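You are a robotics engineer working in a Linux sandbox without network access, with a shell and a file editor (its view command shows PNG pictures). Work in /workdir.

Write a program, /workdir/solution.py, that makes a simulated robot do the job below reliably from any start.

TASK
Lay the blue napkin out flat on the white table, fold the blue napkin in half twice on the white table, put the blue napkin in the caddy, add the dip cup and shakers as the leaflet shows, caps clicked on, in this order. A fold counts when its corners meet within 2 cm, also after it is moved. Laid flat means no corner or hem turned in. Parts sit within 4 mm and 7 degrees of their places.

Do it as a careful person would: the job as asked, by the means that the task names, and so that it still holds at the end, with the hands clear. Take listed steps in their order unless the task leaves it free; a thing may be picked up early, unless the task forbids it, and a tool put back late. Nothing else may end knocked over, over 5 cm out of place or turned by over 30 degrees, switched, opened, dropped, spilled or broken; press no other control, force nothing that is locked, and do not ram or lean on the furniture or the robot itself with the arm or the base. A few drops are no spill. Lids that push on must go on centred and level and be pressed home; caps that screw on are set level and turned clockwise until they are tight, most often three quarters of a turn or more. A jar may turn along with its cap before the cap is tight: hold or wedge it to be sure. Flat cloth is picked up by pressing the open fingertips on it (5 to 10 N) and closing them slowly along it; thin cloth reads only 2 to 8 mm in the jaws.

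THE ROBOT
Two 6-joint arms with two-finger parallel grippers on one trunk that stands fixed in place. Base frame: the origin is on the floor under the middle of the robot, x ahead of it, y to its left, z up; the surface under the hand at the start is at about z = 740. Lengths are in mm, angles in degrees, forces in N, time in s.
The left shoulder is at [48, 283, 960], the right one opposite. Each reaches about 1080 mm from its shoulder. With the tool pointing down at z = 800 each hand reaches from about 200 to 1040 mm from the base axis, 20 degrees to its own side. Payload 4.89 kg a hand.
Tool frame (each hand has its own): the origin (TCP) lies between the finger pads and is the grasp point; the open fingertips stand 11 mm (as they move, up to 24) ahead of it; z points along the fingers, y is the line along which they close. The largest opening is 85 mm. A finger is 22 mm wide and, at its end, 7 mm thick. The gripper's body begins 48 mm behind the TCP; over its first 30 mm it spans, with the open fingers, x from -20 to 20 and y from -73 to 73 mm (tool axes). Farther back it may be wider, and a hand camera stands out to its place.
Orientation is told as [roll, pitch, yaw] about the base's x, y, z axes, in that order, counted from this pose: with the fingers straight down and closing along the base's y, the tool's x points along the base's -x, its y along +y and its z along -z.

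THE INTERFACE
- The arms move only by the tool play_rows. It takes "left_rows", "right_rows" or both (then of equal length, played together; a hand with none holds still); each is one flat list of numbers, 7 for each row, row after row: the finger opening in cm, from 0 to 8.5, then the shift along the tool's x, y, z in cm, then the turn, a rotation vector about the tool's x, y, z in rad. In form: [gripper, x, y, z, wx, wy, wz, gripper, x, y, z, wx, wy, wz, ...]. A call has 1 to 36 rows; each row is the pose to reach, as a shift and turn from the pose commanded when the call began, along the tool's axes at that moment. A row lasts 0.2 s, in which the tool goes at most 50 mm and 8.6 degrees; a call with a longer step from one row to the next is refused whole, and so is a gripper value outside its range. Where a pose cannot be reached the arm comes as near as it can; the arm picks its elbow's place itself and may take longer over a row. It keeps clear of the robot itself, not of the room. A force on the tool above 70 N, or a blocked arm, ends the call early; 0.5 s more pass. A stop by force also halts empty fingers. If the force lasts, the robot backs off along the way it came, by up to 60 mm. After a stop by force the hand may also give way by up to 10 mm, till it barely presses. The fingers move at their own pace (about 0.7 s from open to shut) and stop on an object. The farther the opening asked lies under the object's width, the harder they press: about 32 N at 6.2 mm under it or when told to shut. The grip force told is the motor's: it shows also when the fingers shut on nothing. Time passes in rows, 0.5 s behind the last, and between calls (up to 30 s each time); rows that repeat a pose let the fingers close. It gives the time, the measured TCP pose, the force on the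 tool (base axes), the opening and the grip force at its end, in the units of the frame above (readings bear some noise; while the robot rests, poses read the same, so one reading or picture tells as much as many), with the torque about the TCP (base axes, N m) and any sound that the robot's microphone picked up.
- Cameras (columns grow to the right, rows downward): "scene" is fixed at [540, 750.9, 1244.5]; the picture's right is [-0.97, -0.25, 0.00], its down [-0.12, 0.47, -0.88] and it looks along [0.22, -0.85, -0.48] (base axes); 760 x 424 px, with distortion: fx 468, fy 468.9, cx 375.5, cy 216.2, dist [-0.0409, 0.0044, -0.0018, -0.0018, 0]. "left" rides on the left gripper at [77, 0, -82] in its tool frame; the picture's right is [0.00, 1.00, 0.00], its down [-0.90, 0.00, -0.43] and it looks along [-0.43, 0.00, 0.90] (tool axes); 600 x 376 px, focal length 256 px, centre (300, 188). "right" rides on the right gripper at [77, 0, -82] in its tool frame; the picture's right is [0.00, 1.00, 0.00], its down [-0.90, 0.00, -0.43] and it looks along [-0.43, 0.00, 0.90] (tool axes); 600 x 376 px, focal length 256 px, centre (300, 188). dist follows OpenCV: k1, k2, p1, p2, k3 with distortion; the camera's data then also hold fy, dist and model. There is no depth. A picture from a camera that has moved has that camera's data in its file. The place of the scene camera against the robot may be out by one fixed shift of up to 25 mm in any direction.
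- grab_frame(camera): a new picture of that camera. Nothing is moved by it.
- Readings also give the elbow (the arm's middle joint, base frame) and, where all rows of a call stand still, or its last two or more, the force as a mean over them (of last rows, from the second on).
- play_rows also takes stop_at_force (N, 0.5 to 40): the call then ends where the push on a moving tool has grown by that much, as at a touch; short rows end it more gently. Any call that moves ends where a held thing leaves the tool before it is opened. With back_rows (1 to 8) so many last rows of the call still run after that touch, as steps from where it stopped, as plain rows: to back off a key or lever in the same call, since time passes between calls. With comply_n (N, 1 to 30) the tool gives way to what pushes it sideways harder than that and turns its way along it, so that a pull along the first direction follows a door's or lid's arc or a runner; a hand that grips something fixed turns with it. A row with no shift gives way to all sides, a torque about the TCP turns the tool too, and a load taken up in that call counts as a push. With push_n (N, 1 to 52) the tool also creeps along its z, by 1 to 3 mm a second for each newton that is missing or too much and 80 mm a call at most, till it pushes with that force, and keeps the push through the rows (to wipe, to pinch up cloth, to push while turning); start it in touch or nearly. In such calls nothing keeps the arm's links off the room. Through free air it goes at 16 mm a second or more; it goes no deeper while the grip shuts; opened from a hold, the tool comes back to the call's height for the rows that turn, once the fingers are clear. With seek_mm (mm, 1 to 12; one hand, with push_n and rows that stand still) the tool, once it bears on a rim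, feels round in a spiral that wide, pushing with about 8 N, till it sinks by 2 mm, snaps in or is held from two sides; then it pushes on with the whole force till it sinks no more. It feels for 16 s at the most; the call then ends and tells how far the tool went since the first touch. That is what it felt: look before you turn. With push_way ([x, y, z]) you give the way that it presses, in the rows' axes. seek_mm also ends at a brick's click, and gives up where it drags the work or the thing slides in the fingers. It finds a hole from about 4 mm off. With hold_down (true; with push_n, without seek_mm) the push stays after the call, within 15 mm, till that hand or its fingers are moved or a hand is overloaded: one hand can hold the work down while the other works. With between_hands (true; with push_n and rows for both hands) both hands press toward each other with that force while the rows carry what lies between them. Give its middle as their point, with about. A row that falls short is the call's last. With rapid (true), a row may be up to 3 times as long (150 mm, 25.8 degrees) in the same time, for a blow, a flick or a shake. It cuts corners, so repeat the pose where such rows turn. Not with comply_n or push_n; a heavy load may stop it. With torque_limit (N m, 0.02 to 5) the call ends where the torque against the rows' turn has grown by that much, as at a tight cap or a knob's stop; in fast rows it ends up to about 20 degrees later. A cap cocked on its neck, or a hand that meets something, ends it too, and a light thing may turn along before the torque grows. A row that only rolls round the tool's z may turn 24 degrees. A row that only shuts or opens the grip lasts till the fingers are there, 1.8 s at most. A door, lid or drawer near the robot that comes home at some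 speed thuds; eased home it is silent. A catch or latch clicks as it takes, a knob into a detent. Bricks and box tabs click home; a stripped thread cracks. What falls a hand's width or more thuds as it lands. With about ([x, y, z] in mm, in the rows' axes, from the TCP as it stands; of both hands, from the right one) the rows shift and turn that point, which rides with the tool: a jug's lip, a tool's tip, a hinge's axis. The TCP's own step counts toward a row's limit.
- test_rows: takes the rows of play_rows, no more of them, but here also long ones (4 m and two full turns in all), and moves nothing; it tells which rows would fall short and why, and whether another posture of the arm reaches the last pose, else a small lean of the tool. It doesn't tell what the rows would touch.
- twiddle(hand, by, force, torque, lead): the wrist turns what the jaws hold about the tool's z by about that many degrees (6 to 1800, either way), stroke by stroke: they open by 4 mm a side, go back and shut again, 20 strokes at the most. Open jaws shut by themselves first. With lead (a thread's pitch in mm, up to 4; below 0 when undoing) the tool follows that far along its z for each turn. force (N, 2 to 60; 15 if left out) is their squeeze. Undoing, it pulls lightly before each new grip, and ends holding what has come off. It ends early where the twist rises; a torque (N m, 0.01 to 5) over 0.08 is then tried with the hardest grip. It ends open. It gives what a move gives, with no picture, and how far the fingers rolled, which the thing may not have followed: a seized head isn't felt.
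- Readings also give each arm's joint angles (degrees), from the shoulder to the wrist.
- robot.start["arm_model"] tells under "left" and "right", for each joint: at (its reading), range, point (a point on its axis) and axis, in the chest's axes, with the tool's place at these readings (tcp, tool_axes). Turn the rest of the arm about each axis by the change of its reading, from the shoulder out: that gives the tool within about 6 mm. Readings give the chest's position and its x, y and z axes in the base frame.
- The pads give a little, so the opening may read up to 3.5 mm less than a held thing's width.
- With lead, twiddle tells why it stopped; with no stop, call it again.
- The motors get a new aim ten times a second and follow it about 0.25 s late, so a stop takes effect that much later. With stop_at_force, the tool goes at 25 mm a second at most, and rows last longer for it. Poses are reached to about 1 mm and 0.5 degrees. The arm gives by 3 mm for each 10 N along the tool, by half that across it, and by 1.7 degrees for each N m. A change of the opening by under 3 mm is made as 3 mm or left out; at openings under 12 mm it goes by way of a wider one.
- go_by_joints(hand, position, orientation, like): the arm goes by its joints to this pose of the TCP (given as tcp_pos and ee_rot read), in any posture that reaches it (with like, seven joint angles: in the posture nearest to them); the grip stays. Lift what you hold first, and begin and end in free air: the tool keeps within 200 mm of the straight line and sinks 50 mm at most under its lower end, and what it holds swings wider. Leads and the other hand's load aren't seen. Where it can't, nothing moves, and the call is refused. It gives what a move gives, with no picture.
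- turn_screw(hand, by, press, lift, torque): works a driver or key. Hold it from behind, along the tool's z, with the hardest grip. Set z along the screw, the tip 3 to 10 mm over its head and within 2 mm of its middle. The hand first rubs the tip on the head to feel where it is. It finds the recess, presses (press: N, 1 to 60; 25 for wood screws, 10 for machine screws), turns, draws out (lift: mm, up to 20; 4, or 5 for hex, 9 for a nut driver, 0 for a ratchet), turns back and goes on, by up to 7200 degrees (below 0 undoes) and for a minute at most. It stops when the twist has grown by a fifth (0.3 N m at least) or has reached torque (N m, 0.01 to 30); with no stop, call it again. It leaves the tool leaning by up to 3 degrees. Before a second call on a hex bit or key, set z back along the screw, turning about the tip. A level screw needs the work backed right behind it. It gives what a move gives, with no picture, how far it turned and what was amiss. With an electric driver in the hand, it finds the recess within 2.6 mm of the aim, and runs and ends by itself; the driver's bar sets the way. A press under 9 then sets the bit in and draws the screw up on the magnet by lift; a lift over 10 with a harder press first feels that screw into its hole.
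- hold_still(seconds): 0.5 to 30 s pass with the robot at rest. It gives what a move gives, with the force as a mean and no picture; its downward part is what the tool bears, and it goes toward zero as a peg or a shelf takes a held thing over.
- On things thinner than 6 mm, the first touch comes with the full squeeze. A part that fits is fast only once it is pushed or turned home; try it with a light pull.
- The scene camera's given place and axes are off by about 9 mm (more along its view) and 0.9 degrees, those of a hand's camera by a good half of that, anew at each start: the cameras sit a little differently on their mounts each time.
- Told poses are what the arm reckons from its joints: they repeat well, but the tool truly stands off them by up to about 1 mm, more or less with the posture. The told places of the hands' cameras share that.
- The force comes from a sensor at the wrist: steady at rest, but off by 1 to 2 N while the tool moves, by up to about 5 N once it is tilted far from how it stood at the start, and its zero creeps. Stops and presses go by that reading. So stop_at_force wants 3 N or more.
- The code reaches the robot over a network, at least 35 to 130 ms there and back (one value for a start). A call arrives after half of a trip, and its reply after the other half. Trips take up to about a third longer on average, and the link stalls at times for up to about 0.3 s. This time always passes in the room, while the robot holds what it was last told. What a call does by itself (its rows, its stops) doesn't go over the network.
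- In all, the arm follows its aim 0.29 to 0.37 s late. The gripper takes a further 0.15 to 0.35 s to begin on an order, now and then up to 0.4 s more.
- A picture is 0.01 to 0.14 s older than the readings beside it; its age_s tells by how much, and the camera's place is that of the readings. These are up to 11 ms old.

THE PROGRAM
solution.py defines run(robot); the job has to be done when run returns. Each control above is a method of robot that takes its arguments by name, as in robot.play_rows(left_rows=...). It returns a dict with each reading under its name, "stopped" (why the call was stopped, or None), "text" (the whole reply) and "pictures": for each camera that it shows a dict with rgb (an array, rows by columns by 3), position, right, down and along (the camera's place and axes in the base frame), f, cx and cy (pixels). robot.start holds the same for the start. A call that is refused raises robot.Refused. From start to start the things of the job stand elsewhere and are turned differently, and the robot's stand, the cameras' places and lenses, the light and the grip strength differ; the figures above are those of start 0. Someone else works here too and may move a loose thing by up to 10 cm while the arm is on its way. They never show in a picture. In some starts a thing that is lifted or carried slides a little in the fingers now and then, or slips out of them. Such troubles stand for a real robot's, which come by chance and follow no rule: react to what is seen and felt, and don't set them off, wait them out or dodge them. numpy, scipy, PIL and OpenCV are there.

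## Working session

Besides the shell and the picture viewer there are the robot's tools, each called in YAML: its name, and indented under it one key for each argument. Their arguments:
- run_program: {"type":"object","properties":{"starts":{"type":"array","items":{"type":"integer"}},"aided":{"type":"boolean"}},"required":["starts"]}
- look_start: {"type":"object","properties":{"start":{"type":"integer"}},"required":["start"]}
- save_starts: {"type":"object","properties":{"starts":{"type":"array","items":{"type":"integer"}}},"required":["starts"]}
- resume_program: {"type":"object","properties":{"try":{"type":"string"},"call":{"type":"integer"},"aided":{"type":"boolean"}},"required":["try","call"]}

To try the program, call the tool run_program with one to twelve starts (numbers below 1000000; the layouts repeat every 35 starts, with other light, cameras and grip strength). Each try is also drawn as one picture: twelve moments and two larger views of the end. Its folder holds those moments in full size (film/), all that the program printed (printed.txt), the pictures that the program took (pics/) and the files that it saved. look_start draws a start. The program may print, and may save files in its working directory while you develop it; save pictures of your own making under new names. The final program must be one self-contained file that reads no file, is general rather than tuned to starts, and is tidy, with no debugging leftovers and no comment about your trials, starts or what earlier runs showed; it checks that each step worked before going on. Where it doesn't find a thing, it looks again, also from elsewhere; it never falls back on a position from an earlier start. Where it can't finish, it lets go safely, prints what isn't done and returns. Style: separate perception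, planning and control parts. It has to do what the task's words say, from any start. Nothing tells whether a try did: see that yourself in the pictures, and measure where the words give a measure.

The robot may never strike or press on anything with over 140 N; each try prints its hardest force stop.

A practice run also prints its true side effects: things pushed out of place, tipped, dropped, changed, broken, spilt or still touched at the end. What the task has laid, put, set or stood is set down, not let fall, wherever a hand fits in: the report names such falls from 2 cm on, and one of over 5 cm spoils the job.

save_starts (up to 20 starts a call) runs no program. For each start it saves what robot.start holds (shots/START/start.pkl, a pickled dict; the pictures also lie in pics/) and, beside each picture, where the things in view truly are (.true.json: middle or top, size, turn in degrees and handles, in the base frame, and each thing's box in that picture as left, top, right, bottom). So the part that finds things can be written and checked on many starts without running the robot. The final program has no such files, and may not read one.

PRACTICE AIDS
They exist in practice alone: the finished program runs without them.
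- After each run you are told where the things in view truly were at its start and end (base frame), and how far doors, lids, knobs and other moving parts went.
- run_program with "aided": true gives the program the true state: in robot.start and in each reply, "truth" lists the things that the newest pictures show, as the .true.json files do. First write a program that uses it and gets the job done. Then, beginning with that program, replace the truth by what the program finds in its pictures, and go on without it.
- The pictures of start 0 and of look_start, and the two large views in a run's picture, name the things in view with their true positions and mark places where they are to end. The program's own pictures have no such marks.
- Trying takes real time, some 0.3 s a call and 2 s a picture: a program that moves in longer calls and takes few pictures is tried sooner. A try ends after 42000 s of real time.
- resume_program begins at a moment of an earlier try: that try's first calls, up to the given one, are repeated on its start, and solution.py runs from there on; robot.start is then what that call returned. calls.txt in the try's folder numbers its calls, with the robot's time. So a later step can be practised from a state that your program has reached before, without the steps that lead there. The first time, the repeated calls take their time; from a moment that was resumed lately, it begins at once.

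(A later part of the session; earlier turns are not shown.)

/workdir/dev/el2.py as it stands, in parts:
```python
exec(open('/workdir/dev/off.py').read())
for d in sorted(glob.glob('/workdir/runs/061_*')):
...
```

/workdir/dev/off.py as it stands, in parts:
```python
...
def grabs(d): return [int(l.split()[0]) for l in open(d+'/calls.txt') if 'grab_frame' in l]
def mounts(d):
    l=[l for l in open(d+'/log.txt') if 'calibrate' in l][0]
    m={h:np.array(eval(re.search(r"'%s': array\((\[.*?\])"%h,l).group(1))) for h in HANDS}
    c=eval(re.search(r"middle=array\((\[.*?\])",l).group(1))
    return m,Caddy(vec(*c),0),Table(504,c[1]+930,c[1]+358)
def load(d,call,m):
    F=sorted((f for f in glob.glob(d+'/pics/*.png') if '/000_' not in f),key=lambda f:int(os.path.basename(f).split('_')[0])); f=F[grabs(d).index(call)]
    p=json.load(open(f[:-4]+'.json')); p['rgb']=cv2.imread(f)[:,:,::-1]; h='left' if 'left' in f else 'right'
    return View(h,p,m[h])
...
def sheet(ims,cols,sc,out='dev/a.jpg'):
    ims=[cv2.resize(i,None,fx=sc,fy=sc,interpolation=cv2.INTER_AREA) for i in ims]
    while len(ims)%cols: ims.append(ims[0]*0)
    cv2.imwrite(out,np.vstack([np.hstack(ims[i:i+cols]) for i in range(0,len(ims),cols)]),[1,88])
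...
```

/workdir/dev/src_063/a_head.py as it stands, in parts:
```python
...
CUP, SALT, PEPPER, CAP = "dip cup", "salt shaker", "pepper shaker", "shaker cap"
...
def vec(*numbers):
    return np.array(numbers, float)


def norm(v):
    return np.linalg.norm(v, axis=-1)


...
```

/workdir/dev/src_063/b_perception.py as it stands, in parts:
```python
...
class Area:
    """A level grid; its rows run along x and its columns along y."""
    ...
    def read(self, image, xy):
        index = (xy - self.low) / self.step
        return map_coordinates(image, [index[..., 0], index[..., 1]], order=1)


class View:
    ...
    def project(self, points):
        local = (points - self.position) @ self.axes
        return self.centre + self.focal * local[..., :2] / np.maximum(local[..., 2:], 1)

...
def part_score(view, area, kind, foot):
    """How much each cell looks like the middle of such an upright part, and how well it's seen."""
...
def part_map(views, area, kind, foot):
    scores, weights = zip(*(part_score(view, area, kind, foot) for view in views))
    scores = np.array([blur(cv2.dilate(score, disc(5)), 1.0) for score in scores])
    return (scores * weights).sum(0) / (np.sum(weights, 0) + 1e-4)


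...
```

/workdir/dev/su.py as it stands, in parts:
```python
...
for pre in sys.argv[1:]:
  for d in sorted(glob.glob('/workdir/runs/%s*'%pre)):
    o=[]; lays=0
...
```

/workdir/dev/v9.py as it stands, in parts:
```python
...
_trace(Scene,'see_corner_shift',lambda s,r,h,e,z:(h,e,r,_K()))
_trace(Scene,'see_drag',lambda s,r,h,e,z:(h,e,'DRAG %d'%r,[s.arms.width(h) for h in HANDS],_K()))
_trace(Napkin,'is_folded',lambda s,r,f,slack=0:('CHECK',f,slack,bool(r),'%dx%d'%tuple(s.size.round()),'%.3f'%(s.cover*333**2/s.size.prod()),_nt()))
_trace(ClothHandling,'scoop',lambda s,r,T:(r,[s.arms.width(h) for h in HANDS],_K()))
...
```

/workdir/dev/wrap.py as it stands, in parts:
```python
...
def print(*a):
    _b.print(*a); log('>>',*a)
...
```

run_program:
  starts: [134,135,136,137,138,139,140,141,142,143,144,104]
  aided: true

```text
start 134: the program ran to its end; ended at 988 s after 484 calls; force stops 0; side effects: none; picture: runs/063_start134/film.png
truly, at the start (base frame, mm): blue napkin middle [850.0, 237.0, 759.0], its own corners [[769.0, 282.0, 741.0], [774.0, 185.0, 760.0], [954.0, 246.0, 741.0], [939.0, 307.0, 741.0]], 22% lying open; white table top [820.0, -55.0, 740.0], turned 0.0 degrees; caddy top [657.0, -365.0, 745.0], turned -90.0 degrees; salt shaker middle [767.0, 353.0, 775.0], turned -129.0 degrees; pepper shaker middle [623.0, 349.0, 775.0], turned -4.0 degrees; dip cup middle [712.0, 111.0, 762.0], turned -9.0 degrees; shaker cap middle [561.0, 455.0, 748.0], turned 79.0 degrees; shaker cap middle [630.0, 246.0, 748.0], turned 1.0 degrees; caddy middle [689.0, -365.0, 754.0], turned -90.0 degrees; caddy leaflet middle [985.0, -146.0, 873.0], turned -87.0 degrees
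truly, at the end (base frame, mm): blue napkin middle [655.0, -363.0, 748.0], its own corners [[574.0, -445.0, 747.0], [576.0, -443.0, 748.0], [575.0, -446.0, 751.0], [578.0, -443.0, 746.0]], 25% lying open; caddy top [657.0, -365.0, 745.0], turned -90.0 degrees; salt shaker middle [797.0, -291.0, 783.0], turned -129.0 degrees; pepper shaker middle [798.0, -439.0, 783.0], turned -8.0 degrees; dip cup middle [797.0, -365.0, 770.0], turned -8.0 degrees; shaker cap middle [798.0, -439.0, 816.0], turned 80.0 degrees; shaker cap middle [797.0, -291.0, 816.0], turned 0.0 degrees; caddy middle [689.0, -365.0, 754.0], turned -90.0 degrees
trying again: the shaker cap is not in the fingers
done: the napkin folded in the caddy
done: the dip cup seated
done: the salt shaker seated
done: the pepper shaker seated
done: the cap on the salt shaker
done: the cap on the pepper shaker

start 135: the program ran to its end; ended at 920 s after 453 calls; force stops 0; side effects: none; picture: runs/063_start135/film.png
truly, at the start (base frame, mm): blue napkin middle [856.0, 215.0, 757.0], its own corners [[769.0, 270.0, 741.0], [764.0, 172.0, 749.0], [953.0, 227.0, 741.0], [931.0, 311.0, 741.0]], 23% lying open; white table top [820.0, -55.0, 740.0], turned 0.0 degrees; caddy top [657.0, -365.0, 745.0], turned -90.0 degrees; salt shaker middle [676.0, 42.0, 775.0], turned -88.0 degrees; pepper shaker middle [656.0, 410.0, 775.0], turned -115.0 degrees; dip cup middle [564.0, 221.0, 762.0], turned 8.0 degrees; shaker cap middle [714.0, 309.0, 748.0], turned 143.0 degrees; shaker cap middle [612.0, 140.0, 748.0], turned 12.0 degrees; caddy middle [689.0, -365.0, 754.0], turned -90.0 degrees
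truly, at the end (base frame, mm): blue napkin middle [656.0, -366.0, 748.0], its own corners [[575.0, -445.0, 749.0], [576.0, -443.0, 748.0], [575.0, -445.0, 747.0], [575.0, -445.0, 746.0]], 25% lying open; white table top [820.0, -55.0, 740.0], turned 0.0 degrees; caddy top [657.0, -365.0, 745.0], turned -90.0 degrees; salt shaker middle [798.0, -291.0, 783.0], turned -81.0 degrees; pepper shaker middle [798.0, -440.0, 783.0], turned -114.0 degrees; dip cup middle [797.0, -365.0, 770.0], turned 7.0 degrees; shaker cap middle [798.0, -291.0, 816.0], turned 142.0 degrees; shaker cap middle [798.0, -440.0, 816.0], turned 10.0 degrees; caddy middle [689.0, -365.0, 754.0], turned -90.0 degrees
done: the napkin folded in the caddy
done: the dip cup seated
done: the salt shaker seated
done: the pepper shaker seated
done: the cap on the salt shaker
done: the cap on the pepper shaker

start 136: the program ran to its end; ended at 1356 s after 588 calls; force stops 0; side effects: none; picture: runs/063_start136/film.png
truly, at the start (base frame, mm): blue napkin middle [849.0, 117.0, 756.0], its own corners [[755.0, 172.0, 741.0], [761.0, 80.0, 756.0], [922.0, 51.0, 741.0], [872.0, 218.0, 741.0]], 26% lying open; white table top [820.0, -155.0, 740.0], turned 0.0 degrees; caddy top [657.0, -465.0, 745.0], turned -90.0 degrees; salt shaker middle [695.0, 255.0, 775.0], turned -107.0 degrees; pepper shaker middle [687.0, 183.0, 775.0], turned 160.0 degrees; dip cup middle [695.0, -22.0, 762.0], turned -18.0 degrees; shaker cap middle [574.0, 228.0, 748.0], turned 27.0 degrees; shaker cap middle [640.0, 91.0, 748.0], turned -9.0 degrees; caddy middle [689.0, -465.0, 754.0], turned -90.0 degrees
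truly, at the end (base frame, mm): blue napkin middle [663.0, -463.0, 748.0], its own corners [[577.0, -541.0, 746.0], [581.0, -537.0, 748.0], [580.0, -536.0, 749.0], [578.0, -538.0, 746.0]], 25% lying open; white table top [820.0, -155.0, 740.0], turned 0.0 degrees; caddy top [658.0, -465.0, 745.0], turned -90.0 degrees; salt shaker middle [799.0, -391.0, 783.0], turned -107.0 degrees; pepper shaker middle [798.0, -539.0, 783.0], turned 162.0 degrees; dip cup middle [798.0, -466.0, 770.0], turned -27.0 degrees; shaker cap middle [574.0, 228.0, 748.0], turned 27.0 degrees; shaker cap middle [802.0, 255.0, 748.0], turned -8.0 degrees; caddy middle [690.0, -465.0, 754.0], turned -90.0 degrees
trying again: the dip cup is no longer where it was seen
done: the napkin folded in the caddy
done: the dip cup seated
done: the salt shaker seated
trying again: the pepper shaker is not seen in its place
trying again: the pepper shaker was not found
trying again: the pepper shaker was not found
trying again: the pepper shaker was not found
trying again: the pepper shaker was not found
stopped: 5 tries were not enough for the pepper shaker seated. Not done: the pepper shaker seated, the cap on the salt shaker, the cap on the pepper shaker

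start 137: the program ran to its end; ended at 967 s after 481 calls; force stops 0; side effects: none; picture: runs/063_start137/film.png
truly, at the start (base frame, mm): blue napkin middle [845.0, 236.0, 759.0], its own corners [[761.0, 290.0, 741.0], [733.0, 201.0, 750.0], [912.0, 183.0, 741.0], [893.0, 331.0, 741.0]], 24% lying open; white table top [820.0, -55.0, 740.0], turned 0.0 degrees; caddy top [657.0, -365.0, 745.0], turned -90.0 degrees; salt shaker middle [575.0, 215.0, 775.0], turned -52.0 degrees; pepper shaker middle [559.0, 335.0, 775.0], turned -168.0 degrees; dip cup middle [604.0, 139.0, 762.0], turned 154.0 degrees; shaker cap middle [692.0, 187.0, 748.0], turned -78.0 degrees; shaker cap middle [638.0, 431.0, 748.0], turned -155.0 degrees
truly, at the end (base frame, mm): blue napkin middle [655.0, -363.0, 748.0], its own corners [[574.0, -441.0, 747.0], [574.0, -442.0, 749.0], [574.0, -443.0, 752.0], [582.0, -446.0, 746.0]], 25% lying open; white table top [820.0, -55.0, 740.0], turned 0.0 degrees; caddy top [657.0, -365.0, 745.0], turned -90.0 degrees; salt shaker middle [797.0, -292.0, 783.0], turned -53.0 degrees; pepper shaker middle [798.0, -439.0, 783.0], turned -168.0 degrees; dip cup middle [797.0, -365.0, 770.0], turned 154.0 degrees; shaker cap middle [797.0, -292.0, 816.0], turned -79.0 degrees; shaker cap middle [798.0, -439.0, 816.0], turned -155.0 degrees; caddy middle [689.0, -365.0, 754.0], turned -90.0 degrees
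done: the napkin folded in the caddy
done: the dip cup seated
done: the salt shaker seated
done: the pepper shaker seated
done: the cap on the salt shaker
done: the cap on the pepper shaker

start 138: the program ran to its end; ended at 1064 s after 523 calls; force stops 0; side effects: none; picture: runs/063_start138/film.png
truly, at the start (base frame, mm): blue napkin middle [853.0, 256.0, 759.0], its own corners [[758.0, 303.0, 741.0], [763.0, 209.0, 747.0], [891.0, 307.0, 773.0], [908.0, 357.0, 741.0]], 19% lying open; white table top [820.0, -55.0, 740.0], turned 0.0 degrees; caddy top [657.0, -365.0, 745.0], turned -90.0 degrees; salt shaker middle [569.0, 280.0, 775.0], turned 154.0 degrees; pepper shaker middle [745.0, 329.0, 775.0], turned -38.0 degrees; dip cup middle [653.0, 452.0, 762.0], turned 21.0 degrees; shaker cap middle [561.0, 101.0, 748.0], turned 101.0 degrees; shaker cap middle [666.0, 188.0, 748.0], turned 103.0 degrees; caddy middle [689.0, -365.0, 754.0], turned -90.0 degrees
truly, at the end (base frame, mm): blue napkin middle [656.0, -365.0, 748.0], its own corners [[575.0, -445.0, 752.0], [577.0, -444.0, 753.0], [578.0, -448.0, 746.0], [578.0, -442.0, 747.0]], 26% lying open; white table top [820.0, -55.0, 740.0], turned 0.0 degrees; caddy top [657.0, -365.0, 745.0], turned -90.0 degrees; salt shaker middle [797.0, -292.0, 783.0], turned 153.0 degrees; pepper shaker middle [798.0, -440.0, 783.0], turned -38.0 degrees; dip cup middle [798.0, -365.0, 770.0], turned 21.0 degrees; shaker cap middle [798.0, -440.0, 816.0], turned 101.0 degrees; shaker cap middle [797.0, -292.0, 816.0], turned 104.0 degrees; caddy middle [689.0, -365.0, 754.0], turned -90.0 degrees
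done: the napkin folded in the caddy
done: the dip cup seated
done: the salt shaker seated
done: the pepper shaker seated
done: the cap on the salt shaker
done: the cap on the pepper shaker

start 139: the program ran to its end; ended at 1499 s after 721 calls; force stops 0; side effects: none; picture: runs/063_start139/film.png
truly, at the start (base frame, mm): blue napkin middle [846.0, 382.0, 759.0], its own corners [[720.0, 398.0, 741.0], [763.0, 318.0, 766.0], [948.0, 364.0, 741.0], [846.0, 492.0, 741.0]], 29% lying open; white table top [820.0, 45.0, 740.0], turned 0.0 degrees; caddy top [657.0, -265.0, 745.0], turned -90.0 degrees; salt shaker middle [564.0, 271.0, 775.0], turned -88.0 degrees; pepper shaker middle [557.0, 454.0, 775.0], turned -64.0 degrees; dip cup middle [651.0, 345.0, 762.0], turned -50.0 degrees; shaker cap middle [693.0, 542.0, 748.0], turned 9.0 degrees; shaker cap middle [747.0, 413.0, 748.0], turned -114.0 degrees; caddy middle [689.0, -265.0, 754.0], turned -90.0 degrees
truly, at the end (base frame, mm): blue napkin middle [653.0, -265.0, 748.0], its own corners [[566.0, -189.0, 753.0], [574.0, -190.0, 751.0], [576.0, -188.0, 746.0], [572.0, -186.0, 757.0]], 26% lying open; white table top [820.0, 45.0, 740.0], turned 0.0 degrees; caddy top [657.0, -265.0, 745.0], turned -90.0 degrees; salt shaker middle [797.0, -190.0, 783.0], turned -88.0 degrees; pepper shaker middle [797.0, -339.0, 783.0], turned -65.0 degrees; dip cup middle [797.0, -265.0, 770.0], turned -45.0 degrees; shaker cap middle [797.0, -339.0, 816.0], turned 24.0 degrees; shaker cap middle [797.0, -190.0, 816.0], turned -124.0 degrees; caddy middle [689.0, -265.0, 754.0], turned -90.0 degrees
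trying again: the fingers met something beside the dip cup
trying again: the left hand pinched no cloth
done: the napkin folded in the caddy
done: the dip cup seated
done: the salt shaker seated
done: the pepper shaker seated
done: the cap on the salt shaker
trying again: stopped in row 15 (left hand): the held thing left the tool; the commanded pose is now the measured one
done: the cap on the pepper shaker

start 140: the program ran to its end; ended at 1032 s after 515 calls; force stops 0; side effects: none; picture: runs/063_start140/film.png
truly, at the start (base frame, mm): blue napkin middle [830.0, 210.0, 758.0], its own corners [[736.0, 257.0, 741.0], [730.0, 156.0, 755.0], [926.0, 158.0, 741.0], [888.0, 310.0, 741.0]], 26% lying open; white table top [820.0, -55.0, 740.0], turned 0.0 degrees; caddy top [657.0, -365.0, 745.0], turned -90.0 degrees; salt shaker middle [685.0, 131.0, 775.0], turned -175.0 degrees; pepper shaker middle [832.0, 334.0, 775.0], turned -172.0 degrees; dip cup middle [674.0, 42.0, 762.0], turned -76.0 degrees; shaker cap middle [569.0, 213.0, 748.0], turned 74.0 degrees; shaker cap middle [610.0, 312.0, 748.0], turned -175.0 degrees; caddy middle [689.0, -365.0, 754.0], turned -90.0 degrees
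truly, at the end (base frame, mm): blue napkin middle [656.0, -364.0, 748.0], its own corners [[571.0, -436.0, 746.0], [572.0, -441.0, 746.0], [572.0, -442.0, 754.0], [573.0, -438.0, 746.0]], 26% lying open; white table top [820.0, -55.0, 740.0], turned 0.0 degrees; caddy top [657.0, -365.0, 745.0], turned -90.0 degrees; salt shaker middle [797.0, -291.0, 783.0], turned -173.0 degrees; pepper shaker middle [797.0, -440.0, 783.0], turned -171.0 degrees; dip cup middle [797.0, -364.0, 770.0], turned -74.0 degrees; shaker cap middle [797.0, -440.0, 816.0], turned 81.0 degrees; shaker cap middle [797.0, -291.0, 816.0], turned -175.0 degrees; caddy middle [689.0, -365.0, 754.0], turned -90.0 degrees
done: the napkin folded in the caddy
done: the dip cup seated
done: the salt shaker seated
done: the pepper shaker seated
done: the cap on the salt shaker
trying again: the shaker cap is not in the fingers
done: the cap on the pepper shaker

start 141: the program ran to its end; ended at 1068 s after 515 calls; force stops 0; side effects: none; picture: runs/063_start141/film.png
truly, at the start (base frame, mm): blue napkin middle [853.0, 216.0, 759.0], its own corners [[776.0, 277.0, 741.0], [765.0, 182.0, 750.0], [962.0, 191.0, 740.0], [926.0, 299.0, 741.0]], 26% lying open; white table top [820.0, -55.0, 740.0], turned 0.0 degrees; caddy top [657.0, -365.0, 745.0], turned -90.0 degrees; salt shaker middle [682.0, 108.0, 775.0], turned 131.0 degrees; pepper shaker middle [728.0, 316.0, 775.0], turned 37.0 degrees; dip cup middle [650.0, 433.0, 762.0], turned -139.0 degrees; shaker cap middle [815.0, 425.0, 748.0], turned 132.0 degrees; shaker cap middle [568.0, 144.0, 748.0], turned 160.0 degrees; caddy middle [689.0, -365.0, 754.0], turned -90.0 degrees; caddy leaflet middle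 [1011.0, -127.0, 873.0], turned -90.0 degrees
truly, at the end (base frame, mm): blue napkin middle [657.0, -368.0, 748.0], its own corners [[587.0, -457.0, 746.0], [575.0, -444.0, 746.0], [573.0, -443.0, 749.0], [576.0, -447.0, 755.0]], 26% lying open; caddy top [657.0, -365.0, 745.0], turned -90.0 degrees; salt shaker middle [797.0, -292.0, 783.0], turned 131.0 degrees; pepper shaker middle [798.0, -440.0, 783.0], turned 37.0 degrees; dip cup middle [797.0, -365.0, 770.0], turned -140.0 degrees; shaker cap middle [798.0, -440.0, 816.0], turned 132.0 degrees; shaker cap middle [797.0, -292.0, 816.0], turned 162.0 degrees; caddy middle [689.0, -365.0, 754.0], turned -90.0 degrees
done: the napkin folded in the caddy
done: the dip cup seated
done: the salt shaker seated
done: the pepper shaker seated
done: the cap on the salt shaker
done: the cap on the pepper shaker

start 142: the program ran to its end; ended at 2122 s after 898 calls; force stops 0; side effects: none; picture: runs/063_start142/film.png
truly, at the start (base frame, mm): blue napkin middle [868.0, 221.0, 757.0], its own corners [[763.0, 277.0, 741.0], [793.0, 165.0, 759.0], [965.0, 184.0, 741.0], [921.0, 322.0, 741.0]], 23% lying open; white table top [820.0, -55.0, 740.0], turned 0.0 degrees; caddy top [657.0, -365.0, 745.0], turned -90.0 degrees; salt shaker middle [717.0, 418.0, 775.0], turned -77.0 degrees; pepper shaker middle [587.0, 121.0, 775.0], turned 119.0 degrees; dip cup middle [563.0, 305.0, 762.0], turned -79.0 degrees; shaker cap middle [681.0, 334.0, 748.0], turned 22.0 degrees; shaker cap middle [766.0, 302.0, 748.0], turned 172.0 degrees; caddy middle [689.0, -365.0, 754.0], turned -90.0 degrees; caddy leaflet middle [962.0, -108.0, 873.0], turned -90.0 degrees
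truly, at the end (base frame, mm): blue napkin middle [684.0, -3.0, 742.0], its own corners [[767.0, -164.0, 756.0], [771.0, -163.0, 742.0], [762.0, 161.0, 743.0], [753.0, 165.0, 741.0]], 50% lying open; white table top [820.0, -55.0, 740.0], turned 0.0 degrees; caddy top [657.0, -365.0, 745.0], turned -90.0 degrees; salt shaker middle [717.0, 418.0, 775.0], turned -77.0 degrees; pepper shaker middle [878.0, 14.0, 759.0], turned -7.0 degrees; dip cup middle [563.0, 305.0, 762.0], turned -79.0 degrees; shaker cap middle [681.0, 334.0, 748.0], turned 22.0 degrees; shaker cap middle [766.0, 302.0, 748.0], turned 172.0 degrees; caddy leaflet middle [981.0, -114.0, 873.0], turned -93.0 degrees; caddy middle [689.0, -365.0, 754.0], turned -90.0 degrees
trying again: the napkin rumpled as it slid
trying again: the right hand pinched no cloth
trying again: the left hand pinched no cloth
out of dev time

start 143: the program ran to its end; ended at 1024 s after 490 calls; force stops 0; side effects: none; picture: runs/063_start143/film.png
truly, at the start (base frame, mm): blue napkin middle [796.0, 136.0, 757.0], its own corners [[706.0, 178.0, 741.0], [705.0, 79.0, 752.0], [851.0, 62.0, 741.0], [832.0, 231.0, 741.0]], 25% lying open; white table top [820.0, -105.0, 740.0], turned 0.0 degrees; caddy top [657.0, -415.0, 745.0], turned -90.0 degrees; salt shaker middle [846.0, 278.0, 775.0], turned 5.0 degrees; pepper shaker middle [553.0, 413.0, 775.0], turned 178.0 degrees; dip cup middle [670.0, 398.0, 762.0], turned -56.0 degrees; shaker cap middle [578.0, 220.0, 748.0], turned -108.0 degrees; shaker cap middle [607.0, 93.0, 748.0], turned 56.0 degrees; caddy middle [689.0, -415.0, 754.0], turned -90.0 degrees
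truly, at the end (base frame, mm): blue napkin middle [654.0, -413.0, 747.0], its own corners [[574.0, -494.0, 747.0], [575.0, -492.0, 748.0], [576.0, -493.0, 749.0], [575.0, -493.0, 746.0]], 25% lying open; white table top [820.0, -105.0, 740.0], turned 0.0 degrees; caddy top [657.0, -415.0, 745.0], turned -90.0 degrees; salt shaker middle [797.0, -340.0, 783.0], turned 6.0 degrees; pepper shaker middle [797.0, -489.0, 783.0], turned 178.0 degrees; dip cup middle [797.0, -415.0, 770.0], turned -56.0 degrees; shaker cap middle [797.0, -489.0, 816.0], turned -109.0 degrees; shaker cap middle [797.0, -340.0, 816.0], turned 56.0 degrees; caddy middle [689.0, -415.0, 754.0], turned -90.0 degrees
done: the napkin folded in the caddy
trying again: the dip cup did not go in
done: the dip cup seated
done: the salt shaker seated
done: the pepper shaker seated
done: the cap on the salt shaker
done: the cap on the pepper shaker

start 144: the program ran to its end; ended at 1191 s after 565 calls; force stops 0; side effects: none; picture: runs/063_start144/film.png
truly, at the start (base frame, mm): blue napkin middle [769.0, 245.0, 760.0], its own corners [[667.0, 291.0, 741.0], [673.0, 195.0, 748.0], [815.0, 308.0, 775.0], [853.0, 332.0, 741.0]], 21% lying open; white table top [820.0, -55.0, 740.0], turned 0.0 degrees; caddy top [657.0, -365.0, 745.0], turned -90.0 degrees; salt shaker middle [583.0, 75.0, 775.0], turned 165.0 degrees; pepper shaker middle [588.0, 328.0, 775.0], turned 148.0 degrees; dip cup middle [655.0, 320.0, 762.0], turned -180.0 degrees; shaker cap middle [732.0, 464.0, 748.0], turned -46.0 degrees; shaker cap middle [730.0, 302.0, 748.0], turned 9.0 degrees; caddy middle [689.0, -365.0, 754.0], turned -90.0 degrees; caddy leaflet middle [997.0, -128.0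, 873.0], turned -90.0 degrees
truly, at the end (base frame, mm): blue napkin middle [655.0, -364.0, 748.0], its own corners [[571.0, -438.0, 749.0], [579.0, -445.0, 747.0], [575.0, -445.0, 748.0], [574.0, -441.0, 749.0]], 25% lying open; white table top [820.0, -55.0, 740.0], turned 0.0 degrees; caddy top [657.0, -365.0, 745.0], turned -90.0 degrees; salt shaker middle [798.0, -291.0, 783.0], turned 165.0 degrees; pepper shaker middle [797.0, -440.0, 783.0], turned 147.0 degrees; dip cup middle [797.0, -364.0, 770.0], turned -180.0 degrees; shaker cap middle [797.0, -440.0, 816.0], turned -45.0 degrees; shaker cap middle [798.0, -291.0, 816.0], turned 9.0 degrees; caddy middle [689.0, -365.0, 754.0], turned -90.0 degrees
trying again: the left hand pinched no cloth
done: the napkin folded in the caddy
done: the dip cup seated
done: the salt shaker seated
done: the pepper shaker seated
done: the cap on the salt shaker
done: the cap on the pepper shaker

start 104: the program ran to its end; ended at 1715 s after 820 calls; force stops 0; side effects: none; picture: runs/063_start104/film.png
truly, at the start (base frame, mm): blue napkin middle [846.0, 382.0, 759.0], its own corners [[720.0, 398.0, 741.0], [763.0, 318.0, 766.0], [948.0, 364.0, 741.0], [846.0, 492.0, 741.0]], 29% lying open; white table top [820.0, 45.0, 740.0], turned 0.0 degrees; caddy top [657.0, -265.0, 745.0], turned -90.0 degrees; salt shaker middle [564.0, 271.0, 775.0], turned -88.0 degrees; pepper shaker middle [557.0, 454.0, 775.0], turned -64.0 degrees; dip cup middle [651.0, 345.0, 762.0], turned -50.0 degrees; shaker cap middle [693.0, 542.0, 748.0], turned 9.0 degrees; shaker cap middle [747.0, 413.0, 748.0], turned -114.0 degrees; caddy middle [689.0, -265.0, 754.0], turned -90.0 degrees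; caddy leaflet middle [983.0, -90.0, 873.0], turned -80.0 degrees
truly, at the end (base frame, mm): blue napkin middle [655.0, -263.0, 748.0], its own corners [[572.0, -183.0, 750.0], [572.0, -187.0, 750.0], [573.0, -185.0, 751.0], [581.0, -181.0, 746.0]], 25% lying open; white table top [820.0, 45.0, 740.0], turned 0.0 degrees; caddy top [657.0, -265.0, 745.0], turned -90.0 degrees; salt shaker middle [798.0, -191.0, 783.0], turned -86.0 degrees; pepper shaker middle [797.0, -340.0, 783.0], turned -64.0 degrees; dip cup middle [797.0, -266.0, 770.0], turned -50.0 degrees; shaker cap middle [797.0, -340.0, 816.0], turned 9.0 degrees; shaker cap middle [798.0, -191.0, 816.0], turned -130.0 degrees; caddy middle [689.0, -265.0, 754.0], turned -90.0 degrees
trying again: the napkin rumpled as it slid
done: the napkin folded in the caddy
done: the dip cup seated
done: the salt shaker seated
done: the pepper shaker seated
done: the cap on the salt shaker
done: the cap on the pepper shaker
```

```bash
cd /workdir; rm -rf dev/src_063; cp -r src dev/src_063; python3 dev/su.py 063; grep -n -E "pepper" runs/063_start136/log.txt | cut -c1-200 | tail -14; echo; grep -n -E "pepper|see_parts" runs/063_start142/log.txt | cut -c1-260 | head
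```

```text
104 FLAT(5)@287/1190s 0.97 uneven [ 1. 13.] 0.9 uneven [ 2. 15.] 0.2 uneven [5. 4.] 0.0 slid0-BAD@339 298x339 .96 gap448 | !the napkin rumpled as it slid@339! FLAT(3)@507/2032s 0.97 d5 d5 F1 171x340 .93 gap15 | d0 d3 F2 166x166 .95 gap20 | T 168x167 .95 gap12 | END 2754s
134 !the shaker cap is not in the finge@48! FLAT(2)@174/601s 0.99 d3 d0 F1 168x333 .95 gap6 | d6 d8 F2 165x167 .94 gap11 | T 168x167 .94 gap7 | END 1432s
135 FLAT(2)@150/585s 0.98 d1 d-5 F1 164x343 .94 gap7 | d8 d-1 F2 167x167 .95 gap12 | T 166x167 .95 gap3 | END 1381s
136 !the dip cup is no longer where it@59! FLAT(2)@165/598s 0.98 d4 d2 F1 169x336 .95 gap7 | d6 d6 F2 167x167 .95 gap14 | T 166x167 .93 gap6 | seek seek !the pepper shaker is not seen in i@386! !the pepper shaker was not found@437! !the pepper shaker was not found@487! !the pepper shaker was not found@537! !the pepper shaker was not found@587! STOP  5 tries were not enough for the pepper shaker se END 2000s
137 FLAT(2)@148/521s 0.97 d2 d2 F1 168x336 .94 gap8 | d10 d8 d10 d8 d9 d8 F2 165x168 .95 gap9 | T 167x168 .94 gap10 | END 1499s
138 FLAT(3)@197/796s 0.97 d2 d5 F1 167x341 .93 gap7 | d14 d2 F2 167x168 .95 gap7 | T 167x169 .94 gap8 | END 1613s
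139 !the fingers met something beside t@55! !the left hand pinched no cloth@164! FLAT(6)@366/1648s 0.99 uneven [14.  4.] 1.8 d0 d8 F1 166x337 .95 gap12 | d3 d1 F2 167x169 .95 gap22 | T 168x168 .95 gap12 | !stopped in row 15 (left hand): the@660! END 2470s
140 FLAT(2)@155/528s 0.97 d16 d8 d3 d2 F1 169x339 .94 gap14 | d7 d2 F2 166x167 .94 gap18 | T 166x171 .94 gap10 | !the shaker cap is not in the finge@456! END 1472s
141 FLAT(3)@210/927s 0.98 d0 d0 F1 167x340 .94 gap11 | d9 d6 F2 166x168 .94 gap9 | T 169x166 .94 gap21 | seek END 1712s
142 FLAT(8)@471/2154s 0.97 uneven [4. 2.] 0.0 slid0-BAD@496 312x327 .97 gap450 | !the napkin rumpled as it slid@496! !the right hand pinched no cloth@572! !the left hand pinched no cloth@621! FLAT(3)@870/3491s 0.97 d2 d6 END late 3600s
143 FLAT(2)@136/531s 0.99 d2 d-4 F1 167x337 .95 gap7 | d5 d4 F2 167x168 .95 gap14 | T 167x166 .97 gap3 | !the dip cup did not go in@286! END 1472s
144 !the left hand pinched no cloth@130! FLAT(4)@238/1289s 0.98 d5 d4 F1 168x340 .93 gap9 | d8 d7 F2 168x167 .94 gap16 | T 168x170 .94 gap11 | END 2087s
94:[767 c363 1296s] pinpoint pepper shaker [688.3 183.7] err[1.3 0.7] z775 tilt0
99:[799 c376 1326s] insert pepper shaker err[ 0.6 -0.3] z783 tilt0
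101:[808 c382 1333s] pinpoint pepper shaker None 
102:[810 c384 1335s] pinpoint pepper shaker None 
103:[812 c386 1336s] pinpoint pepper shaker None 
104:[812 c386 1336s] >> trying again: the pepper shaker is not seen in its place
106:[922 c437 1496s] >> trying again: the pepper shaker was not found
108:[1055 c487 1659s] >> trying again: the pepper shaker was not found
110:[1188 c537 1823s] >> trying again: the pepper shaker was not found
112:[1322 c587 1983s] >> trying again: the pepper shaker was not found
114:[1356 c588 2000s] >> stopped: 5 tries were not enough for the pepper shaker seated. Not done: the pepper shaker seated, the cap on the salt shaker, the cap on the pepper shaker

4:[72 c41 82s] see_parts True 566.4067024145314 [('sha', 679, 330), ('sal', 714, 414), ('sha', 764, 299), ('dip', 561, 302), ('pep', 561, 336)]
```

```bash
cd /workdir; for s in 104 139 140 141 144 143 136; do echo == $s; grep -E "CHECK|DRAG" runs/063_start$s/log.txt | tail -9 | sed -E 's/TRUE open [0-9.]+ top [0-9]+//; s/is_folded //; s/see_drag //' | cut -c1-170 | sed -n '1p;4p;6,7p;9p'; done
```

```text
== 104
[1144 c529 2121s] left [755.9 217.8] DRAG 5 [1.6, 1.6] [[736, 220, 762], [753, -112, 756], [766, -109, 743], [759, 217, 741]]
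[1195 c551 2190s] CHECK 1 4 True 336x169 0.941  K [[491, 132, 753], [822, 124, 743], [821, 129, 741], [496, 133, 734]] near [20, 5, 5, 20] max 331
[1217 c562 2268s] right [753.  -36.1] DRAG 3 [2.0, 2.3] [[758, 124, 763], [757, 120, 744], [758, 124, 741], [745, 126, 760]]
[1253 c580 2313s] CHECK 2 0 True 166x166 0.951  K [[770, 126, 741], [758, 122, 742], [758, 125, 741], [757, 125, 756]] near [12, 3, 3, 14] max 20
[1326 c614 2471s] CHECK 2 2 True 168x167 0.956  K [[572, -183, 750], [572, -187, 750], [573, -185, 751], [581, -181, 746]] near [2, 2, 2, 10] max 12
== 139
[873 c402 1780s] left [748.5 198.5] DRAG 0 [1.6, 2.1] [[729, -120, 770], [725, 194, 771], [747, 200, 741], [747, -129, 743]]
[925 c424 1856s] CHECK 1 4 True 335x167 0.958  K [[821, 128, 752], [501, 133, 745], [493, 128, 738], [820, 133, 741]] near [12, 12, 12, 12] max 328
[947 c435 1919s] right [759.  -27.6] DRAG 1 [2.1, 2.1] [[762, 136, 743], [754, 129, 747], [735, 127, 756], [756, 142, 741]]
[984 c453 1960s] CHECK 2 0 True 167x169 0.959  K [[762, 136, 743], [756, 134, 744], [756, 128, 759], [755, 141, 741]] near [6, 6, 16, 8] max 22
[1060 c487 2134s] CHECK 2 2 True 168x168 0.954  K [[566, -189, 753], [574, -190, 751], [575, -188, 746], [572, -186, 757]] near [8, 5, 5, 7] max 12
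== 140
[369 c183 657s] left [780.9 166.5] DRAG 3 [1.7, 1.7] [[765, -164, 754], [768, 160, 760], [782, 161, 741], [770, -167, 741]]
[423 c205 738s] CHECK 1 4 True 335x167 0.956  K [[493, -87, 739], [820, -79, 755], [822, -80, 741], [492, -85, 738]] near [2, 14, 14, 2] max 330
[445 c216 824s] right [757.1 -79.3] DRAG 2 [2.5, 2.0] [[750, -81, 755], [755, -81, 749], [758, -81, 741], [730, -65, 757]]
[482 c234 870s] CHECK 2 0 True 166x167 0.949  K [[758, -83, 748], [757, -81, 746], [760, -81, 741], [754, -78, 758]] near [3, 3, 6, 12] max 18
[561 c269 1072s] CHECK 2 2 True 166x171 0.943  K [[571, -436, 746], [572, -441, 746], [572, -442, 754], [573, -438, 746]] near [3, 3, 8, 3] max 10
== 141
[505 c233 1017s] left [756.7 170.9] DRAG 0 [1.6, 1.6] [[764, -162, 747], [756, -160, 753], [744, 169, 759], [761, 163, 741]]
[558 c255 1102s] CHECK 1 4 True 337x166 0.951  K [[492, -89, 743], [493, -86, 743], [824, -78, 746], [819, -85, 741]] near [3, 3, 10, 10] max 332
[580 c266 1177s] right [763.5 -69.5] DRAG 6 [2.0, 2.0] [[757, -72, 755], [756, -69, 757], [770, -65, 742], [769, -73, 741]]
[616 c284 1224s] CHECK 2 0 True 166x168 0.947  K [[769, -72, 749], [770, -69, 749], [773, -67, 743], [771, -74, 741]] near [3, 3, 7, 8] max 9
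[690 c318 1397s] CHECK 2 2 True 169x166 0.940  K [[587, -457, 746], [575, -444, 746], [572, -443, 749], [576, -447, 755]] near [17, 4, 4, 8] max 21
== 144
[589 c262 1393s] left [763.  161.5] DRAG 5 [1.6, 1.6] [[750, -169, 759], [765, -167, 743], [767, 158, 746], [758, 157, 757]]
[644 c285 1482s] CHECK 1 4 True 338x165 0.952  K [[488, -84, 743], [493, -87, 740], [818, -84, 745], [818, -83, 745]] near [7, 7, 1, 1] max 330
[666 c296 1554s] right [753.1 -80.9] DRAG 7 [2.4, 1.9] [[750, -75, 765], [729, -75, 760], [759, -87, 742], [757, -84, 744]]
[703 c314 1598s] CHECK 2 0 True 168x167 0.945  K [[771, -77, 742], [760, -81, 753], [763, -86, 742], [761, -83, 743]] near [12, 10, 4, 4] max 16
[776 c347 1771s] CHECK 2 2 True 168x170 0.942  K [[571, -438, 749], [579, -445, 747], [575, -445, 748], [574, -441, 749]] near [4, 4, 4, 4] max 11
== 143
[339 c158 629s] left [762.1 154.9] DRAG 2 [1.7, 1.7] [[752, -176, 763], [751, 151, 757], [766, 153, 748], [759, -178, 747]]
[394 c181 720s] CHECK 1 4 True 333x167 0.968  K [[490, -101, 737], [819, -92, 750], [822, -96, 745], [491, -98, 737]] near [3, 7, 7, 3] max 332
[417 c192 816s] right [756.3 -84.4] DRAG 4 [2.0, 2.3] [[748, -86, 761], [761, -79, 747], [756, -87, 741], [731, -74, 762]]
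[457 c210 864s] CHECK 2 0 True 167x168 0.955  K [[766, -86, 748], [763, -80, 745], [758, -87, 742], [765, -83, 753]] near [6, 7, 9, 6] max 14
[533 c243 1054s] CHECK 2 2 True 167x166 0.971  K [[574, -494, 747], [575, -492, 748], [576, -493, 749], [575, -493, 746]] near [2, 2, 2, 2] max 3
== 136
[397 c187 704s] left [766.5  99.1] DRAG 4 [1.7, 1.7] [[754, -227, 767], [759, 94, 761], [768, 100, 747], [757, -233, 750]]
[451 c209 793s] CHECK 1 4 True 333x167 0.964  K [[489, -148, 737], [817, -143, 744], [823, -143, 743], [489, -142, 736]] near [6, 6, 6, 6] max 334
[474 c220 890s] right [ 754.7 -139.9] DRAG 6 [2.0, 2.0] [[752, -141, 765], [758, -139, 744], [760, -142, 743], [735, -134, 765]]
[511 c238 936s] CHECK 2 0 True 167x167 0.957  K [[772, -142, 744], [761, -140, 742], [763, -142, 741], [773, -137, 748]] near [6, 3, 3, 6] max 14
[587 c271 1143s] CHECK 2 2 True 166x167 0.932  K [[577, -541, 746], [581, -537, 748], [579, -536, 749], [577, -537, 746]] near [4, 2, 2, 4] max 6
```

```bash
cd /workdir; ls runs/063_start104/nap_* | sed 's/.*nap_//' | tr '\n' ' '; ls runs/063_start142/nap_* | sed 's/.*nap_//' | tr '\n' ' '; grep -E "napkin \[|even|wipe" runs/063_start104/log.txt | awk -F'[c ]' '{print}' | grep -E " c(2[7-9][0-9]|3[0-3][0-9]) " | sed -E 's/ sides \[[^]]*\]//; s/ near.*//' | cut -c1-220
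```

```text
022.jpg 026.jpg 073.jpg 102.jpg 115.jpg 132.jpg 143.jpg 158.jpg 175.jpg 186.jpg 197.jpg 213.jpg 230.jpg 241.jpg 253.jpg 264.jpg 275.jpg 286.jpg 298.jpg 311.jpg 324.jpg 338.jpg 343.jpg 354.jpg 364.jpg 374.jpg 386.jpg 402.jpg 415.jpg 430.jpg 447.jpg 460.jpg 472.jpg 484.jpg 495.jpg 506.jpg 518.jpg 538.jpg 550.jpg 570.jpg 580.jpg 595.jpg 614.jpg 023.jpg 028.jpg 045.jpg 057.jpg 070.jpg 085.jpg 102.jpg 113.jpg 124.jpg 135.jpg 148.jpg 159.jpg 170.jpg 181.jpg 199.jpg 216.jpg 227.jpg 239.jpg 250.jpg 261.jpg 278.jpg 289.jpg 300.jpg 311.jpg 323.jpg 334.jpg 346.jpg 357.jpg 372.jpg 389.jpg 400.jpg 411.jpg 427.jpg 437.jpg 448.jpg 459.jpg 470.jpg 482.jpg 495.jpg 500.jpg 511.jpg 522.jpg 533.jpg 544.jpg 555.jpg 566.jpg 582.jpg 593.jpg 604.jpg 615.jpg 631.jpg 642.jpg 657.jpg 674.jpg 685.jpg 696.jpg 707.jpg 718.jpg 730.jpg 741.jpg 752.jpg 763.jpg 775.jpg 785.jpg 796.jpg 806.jpg 823.jpg 835.jpg 846.jpg 858.jpg 869.jpg 881.jpg [581 c270 1148s] wipe ('right', array([800.2, -28.6]), array([800.2, -30.6]), 0) ('left', array([572.3, 223. ]), array([572.4, 225. ]), -1)
[590 c275 1155s] napkin [683.2 102.4] size [334.1 337. ] ang -1 cover 0.977 TRUE open 0.97 top 755 K [[512, -61, 750], [521, 268, 741], [851, 264, 742], [846, -63, 752]]
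[606 c281 1181s] wipe ('right', array([565.1, -23.4]), array([565. , -25.4]), -2)
[615 c286 1187s] napkin [682.2  97.5] size [335.  338.9] ang -0 cover 0.981 TRUE open 0.97 top 754 K [[512, -67, 749], [520, 262, 741], [848, 262, 742], [847, -63, 752]]
[630 c293 1208s] wipe ('left', array([565. , 207.8]), array([537.2, 157.5]), 0) ('right', array([564.3, -12.1]), array([537.2, -62.5]), 0)
[637 c298 1215s] napkin [653.7  50.2] size [332.2 339.9] ang 1 cover 0.957 TRUE open 0.95 top 754 K [[486, -119, 741], [498, 211, 728], [815, 219, 742], [821, -107, 752]]
[641 c299 1217s] even False [ 1. 13.] 0.9
[655 c306 1243s] wipe ('left', array([535.9, 158.3]), array([534.2, 157.5]), 1) ('right', array([539.4, -61.6]), array([534.2, -62.5]), 1)
[662 c311 1249s] napkin [652.7  49.2] size [330.  339.2] ang 0 cover 0.954 TRUE open 0.95 top 754 K [[482, -120, 736], [497, 211, 727], [814, 215, 742], [817, -112, 752]]
[666 c312 1251s] even False [ 2. 15.] 0.2
[680 c319 1278s] wipe ('left', array([537.3, 158.8]), array([531.2, 157.5]), 0) ('right', array([538. , -61.2]), array([531.2, -62.5]), 0)
[687 c324 1284s] napkin [655.2  47.2] size [318. 336.] ang 0 cover 0.934 TRUE open 0.94 top 754 K [[488, -120, 717], [497, 210, 724], [812, 210, 742], [810, -116, 752]]
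[691 c325 1287s] even False [5. 4.] 0.0
[707 c333 1320s] wipe ('left', array([546.2, 157.2]), array([528.2, 157.5]), 0) ('right', array([546.2, -62.8]), array([528.2, -62.5]), 0)
[714 c338 1327s] napkin [645.5  47.3] size [298.5 338.5] ang -1 cover 0.876 TRUE open 0.89 top 753 K [[494, -119, 698], [500, 211, 705], [794, 211, 742], [791, -116, 752]]
```

```bash
cd /workdir; cat > dev/cv.py <<'E'
# usage: cv.py run:call:x:y ...  (crops round a point from the last 4 pictures up to call)
exec(open('/workdir/dev/off.py').read())
ims=[]
for a in sys.argv[1:]:
    r,call,x,y=a.split(':'); d='/workdir/runs/'+r; m,c,t=mounts(d); G=[g for g in grabs(d) if g<=int(call)][-4:]
    for g in G:
        v=load(d,g,m); p=v.project(vec(float(x),float(y),748)).astype(int); im=np.pad(v.rgb.clip(0,255).astype(np.uint8)[:,:,::-1],((60,60),(60,60),(0,0)))
        p=np.clip(p,0,(599,375)); im=cv2.resize(im[p[1]+10:p[1]+110,p[0]+10:p[0]+110],(330,330),interpolation=cv2.INTER_CUBIC); cv2.putText(im,r[-3:]+':%d'%g,(4,20),0,0.6,(0,0,255),2); ims.append(im)
sheet(ims,4,1.0)
E
python3 dev/cv.py 063_start139:453:750:128 063_start104:580:750:122 063_start141:318:580:-450
```

```text
(no output)
```

View /workdir/dev/a.jpg

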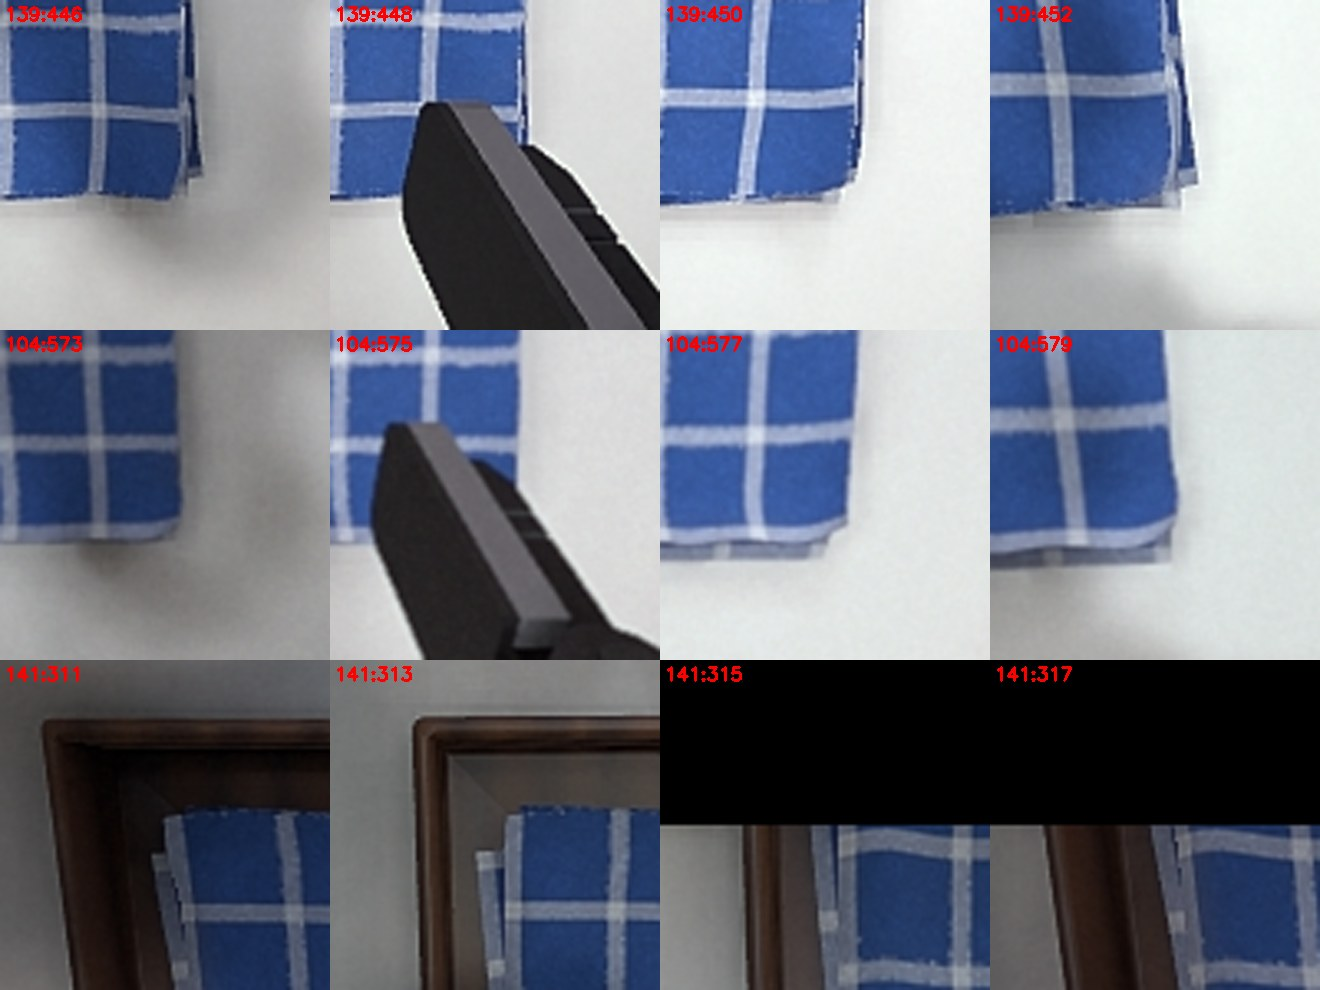

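```bash
cd /workdir; cat > /tmp/t.py <<'E'
exec(open('/workdir/dev/off.py').read())
ims=[]
d='runs/063_start142'; m,c,t=mounts(d); G=[g for g in grabs(d) if 28<g<=41]; print(G)
V=[load(d,g,m) for g in G]
for v in V: ims.append(v.rgb.clip(0,255).astype(np.uint8)[:,:,::-1].copy())
area=Area((504,-100),(1024,566))
M=part_map(V,area,PEPPER,740)
for p in ((587,121),(561,336),(563,305)): print(p,M[norm(area.cells-p)<8].max(),[ '%.2f/%.3f'%(s[norm(area.cells-p)<5].max(),w[norm(area.cells-p)<5].max()) for s,w in (part_score(v,area,PEPPER,740) for v in V)])
d='runs/063_start136'; m,c,t=mounts(d)
for g in (382,384,386): ims.append(load(d,g,m).rgb.clip(0,255).astype(np.uint8)[:,:,::-1].copy())
sheet(ims,3,0.8)
E
python3 /tmp/t.py
```

```text
[31, 33, 35, 37, 39, 41]
(587, 121) 0.48010332078731943 ['0.47/1.125', '0.00/0.000', '-0.00/0.000', '-0.00/0.000', '0.00/0.000', '0.32/0.000']
(561, 336) 0.8248035010624077 ['0.00/0.000', '0.00/0.000', '-0.00/0.000', '0.00/0.000', '-0.00/0.000', '0.83/0.671']
(563, 305) 0.1642777537603133 ['0.00/0.128', '-0.00/0.000', '0.00/0.000', '-0.00/0.000', '0.00/0.000', '0.00/0.402']
```

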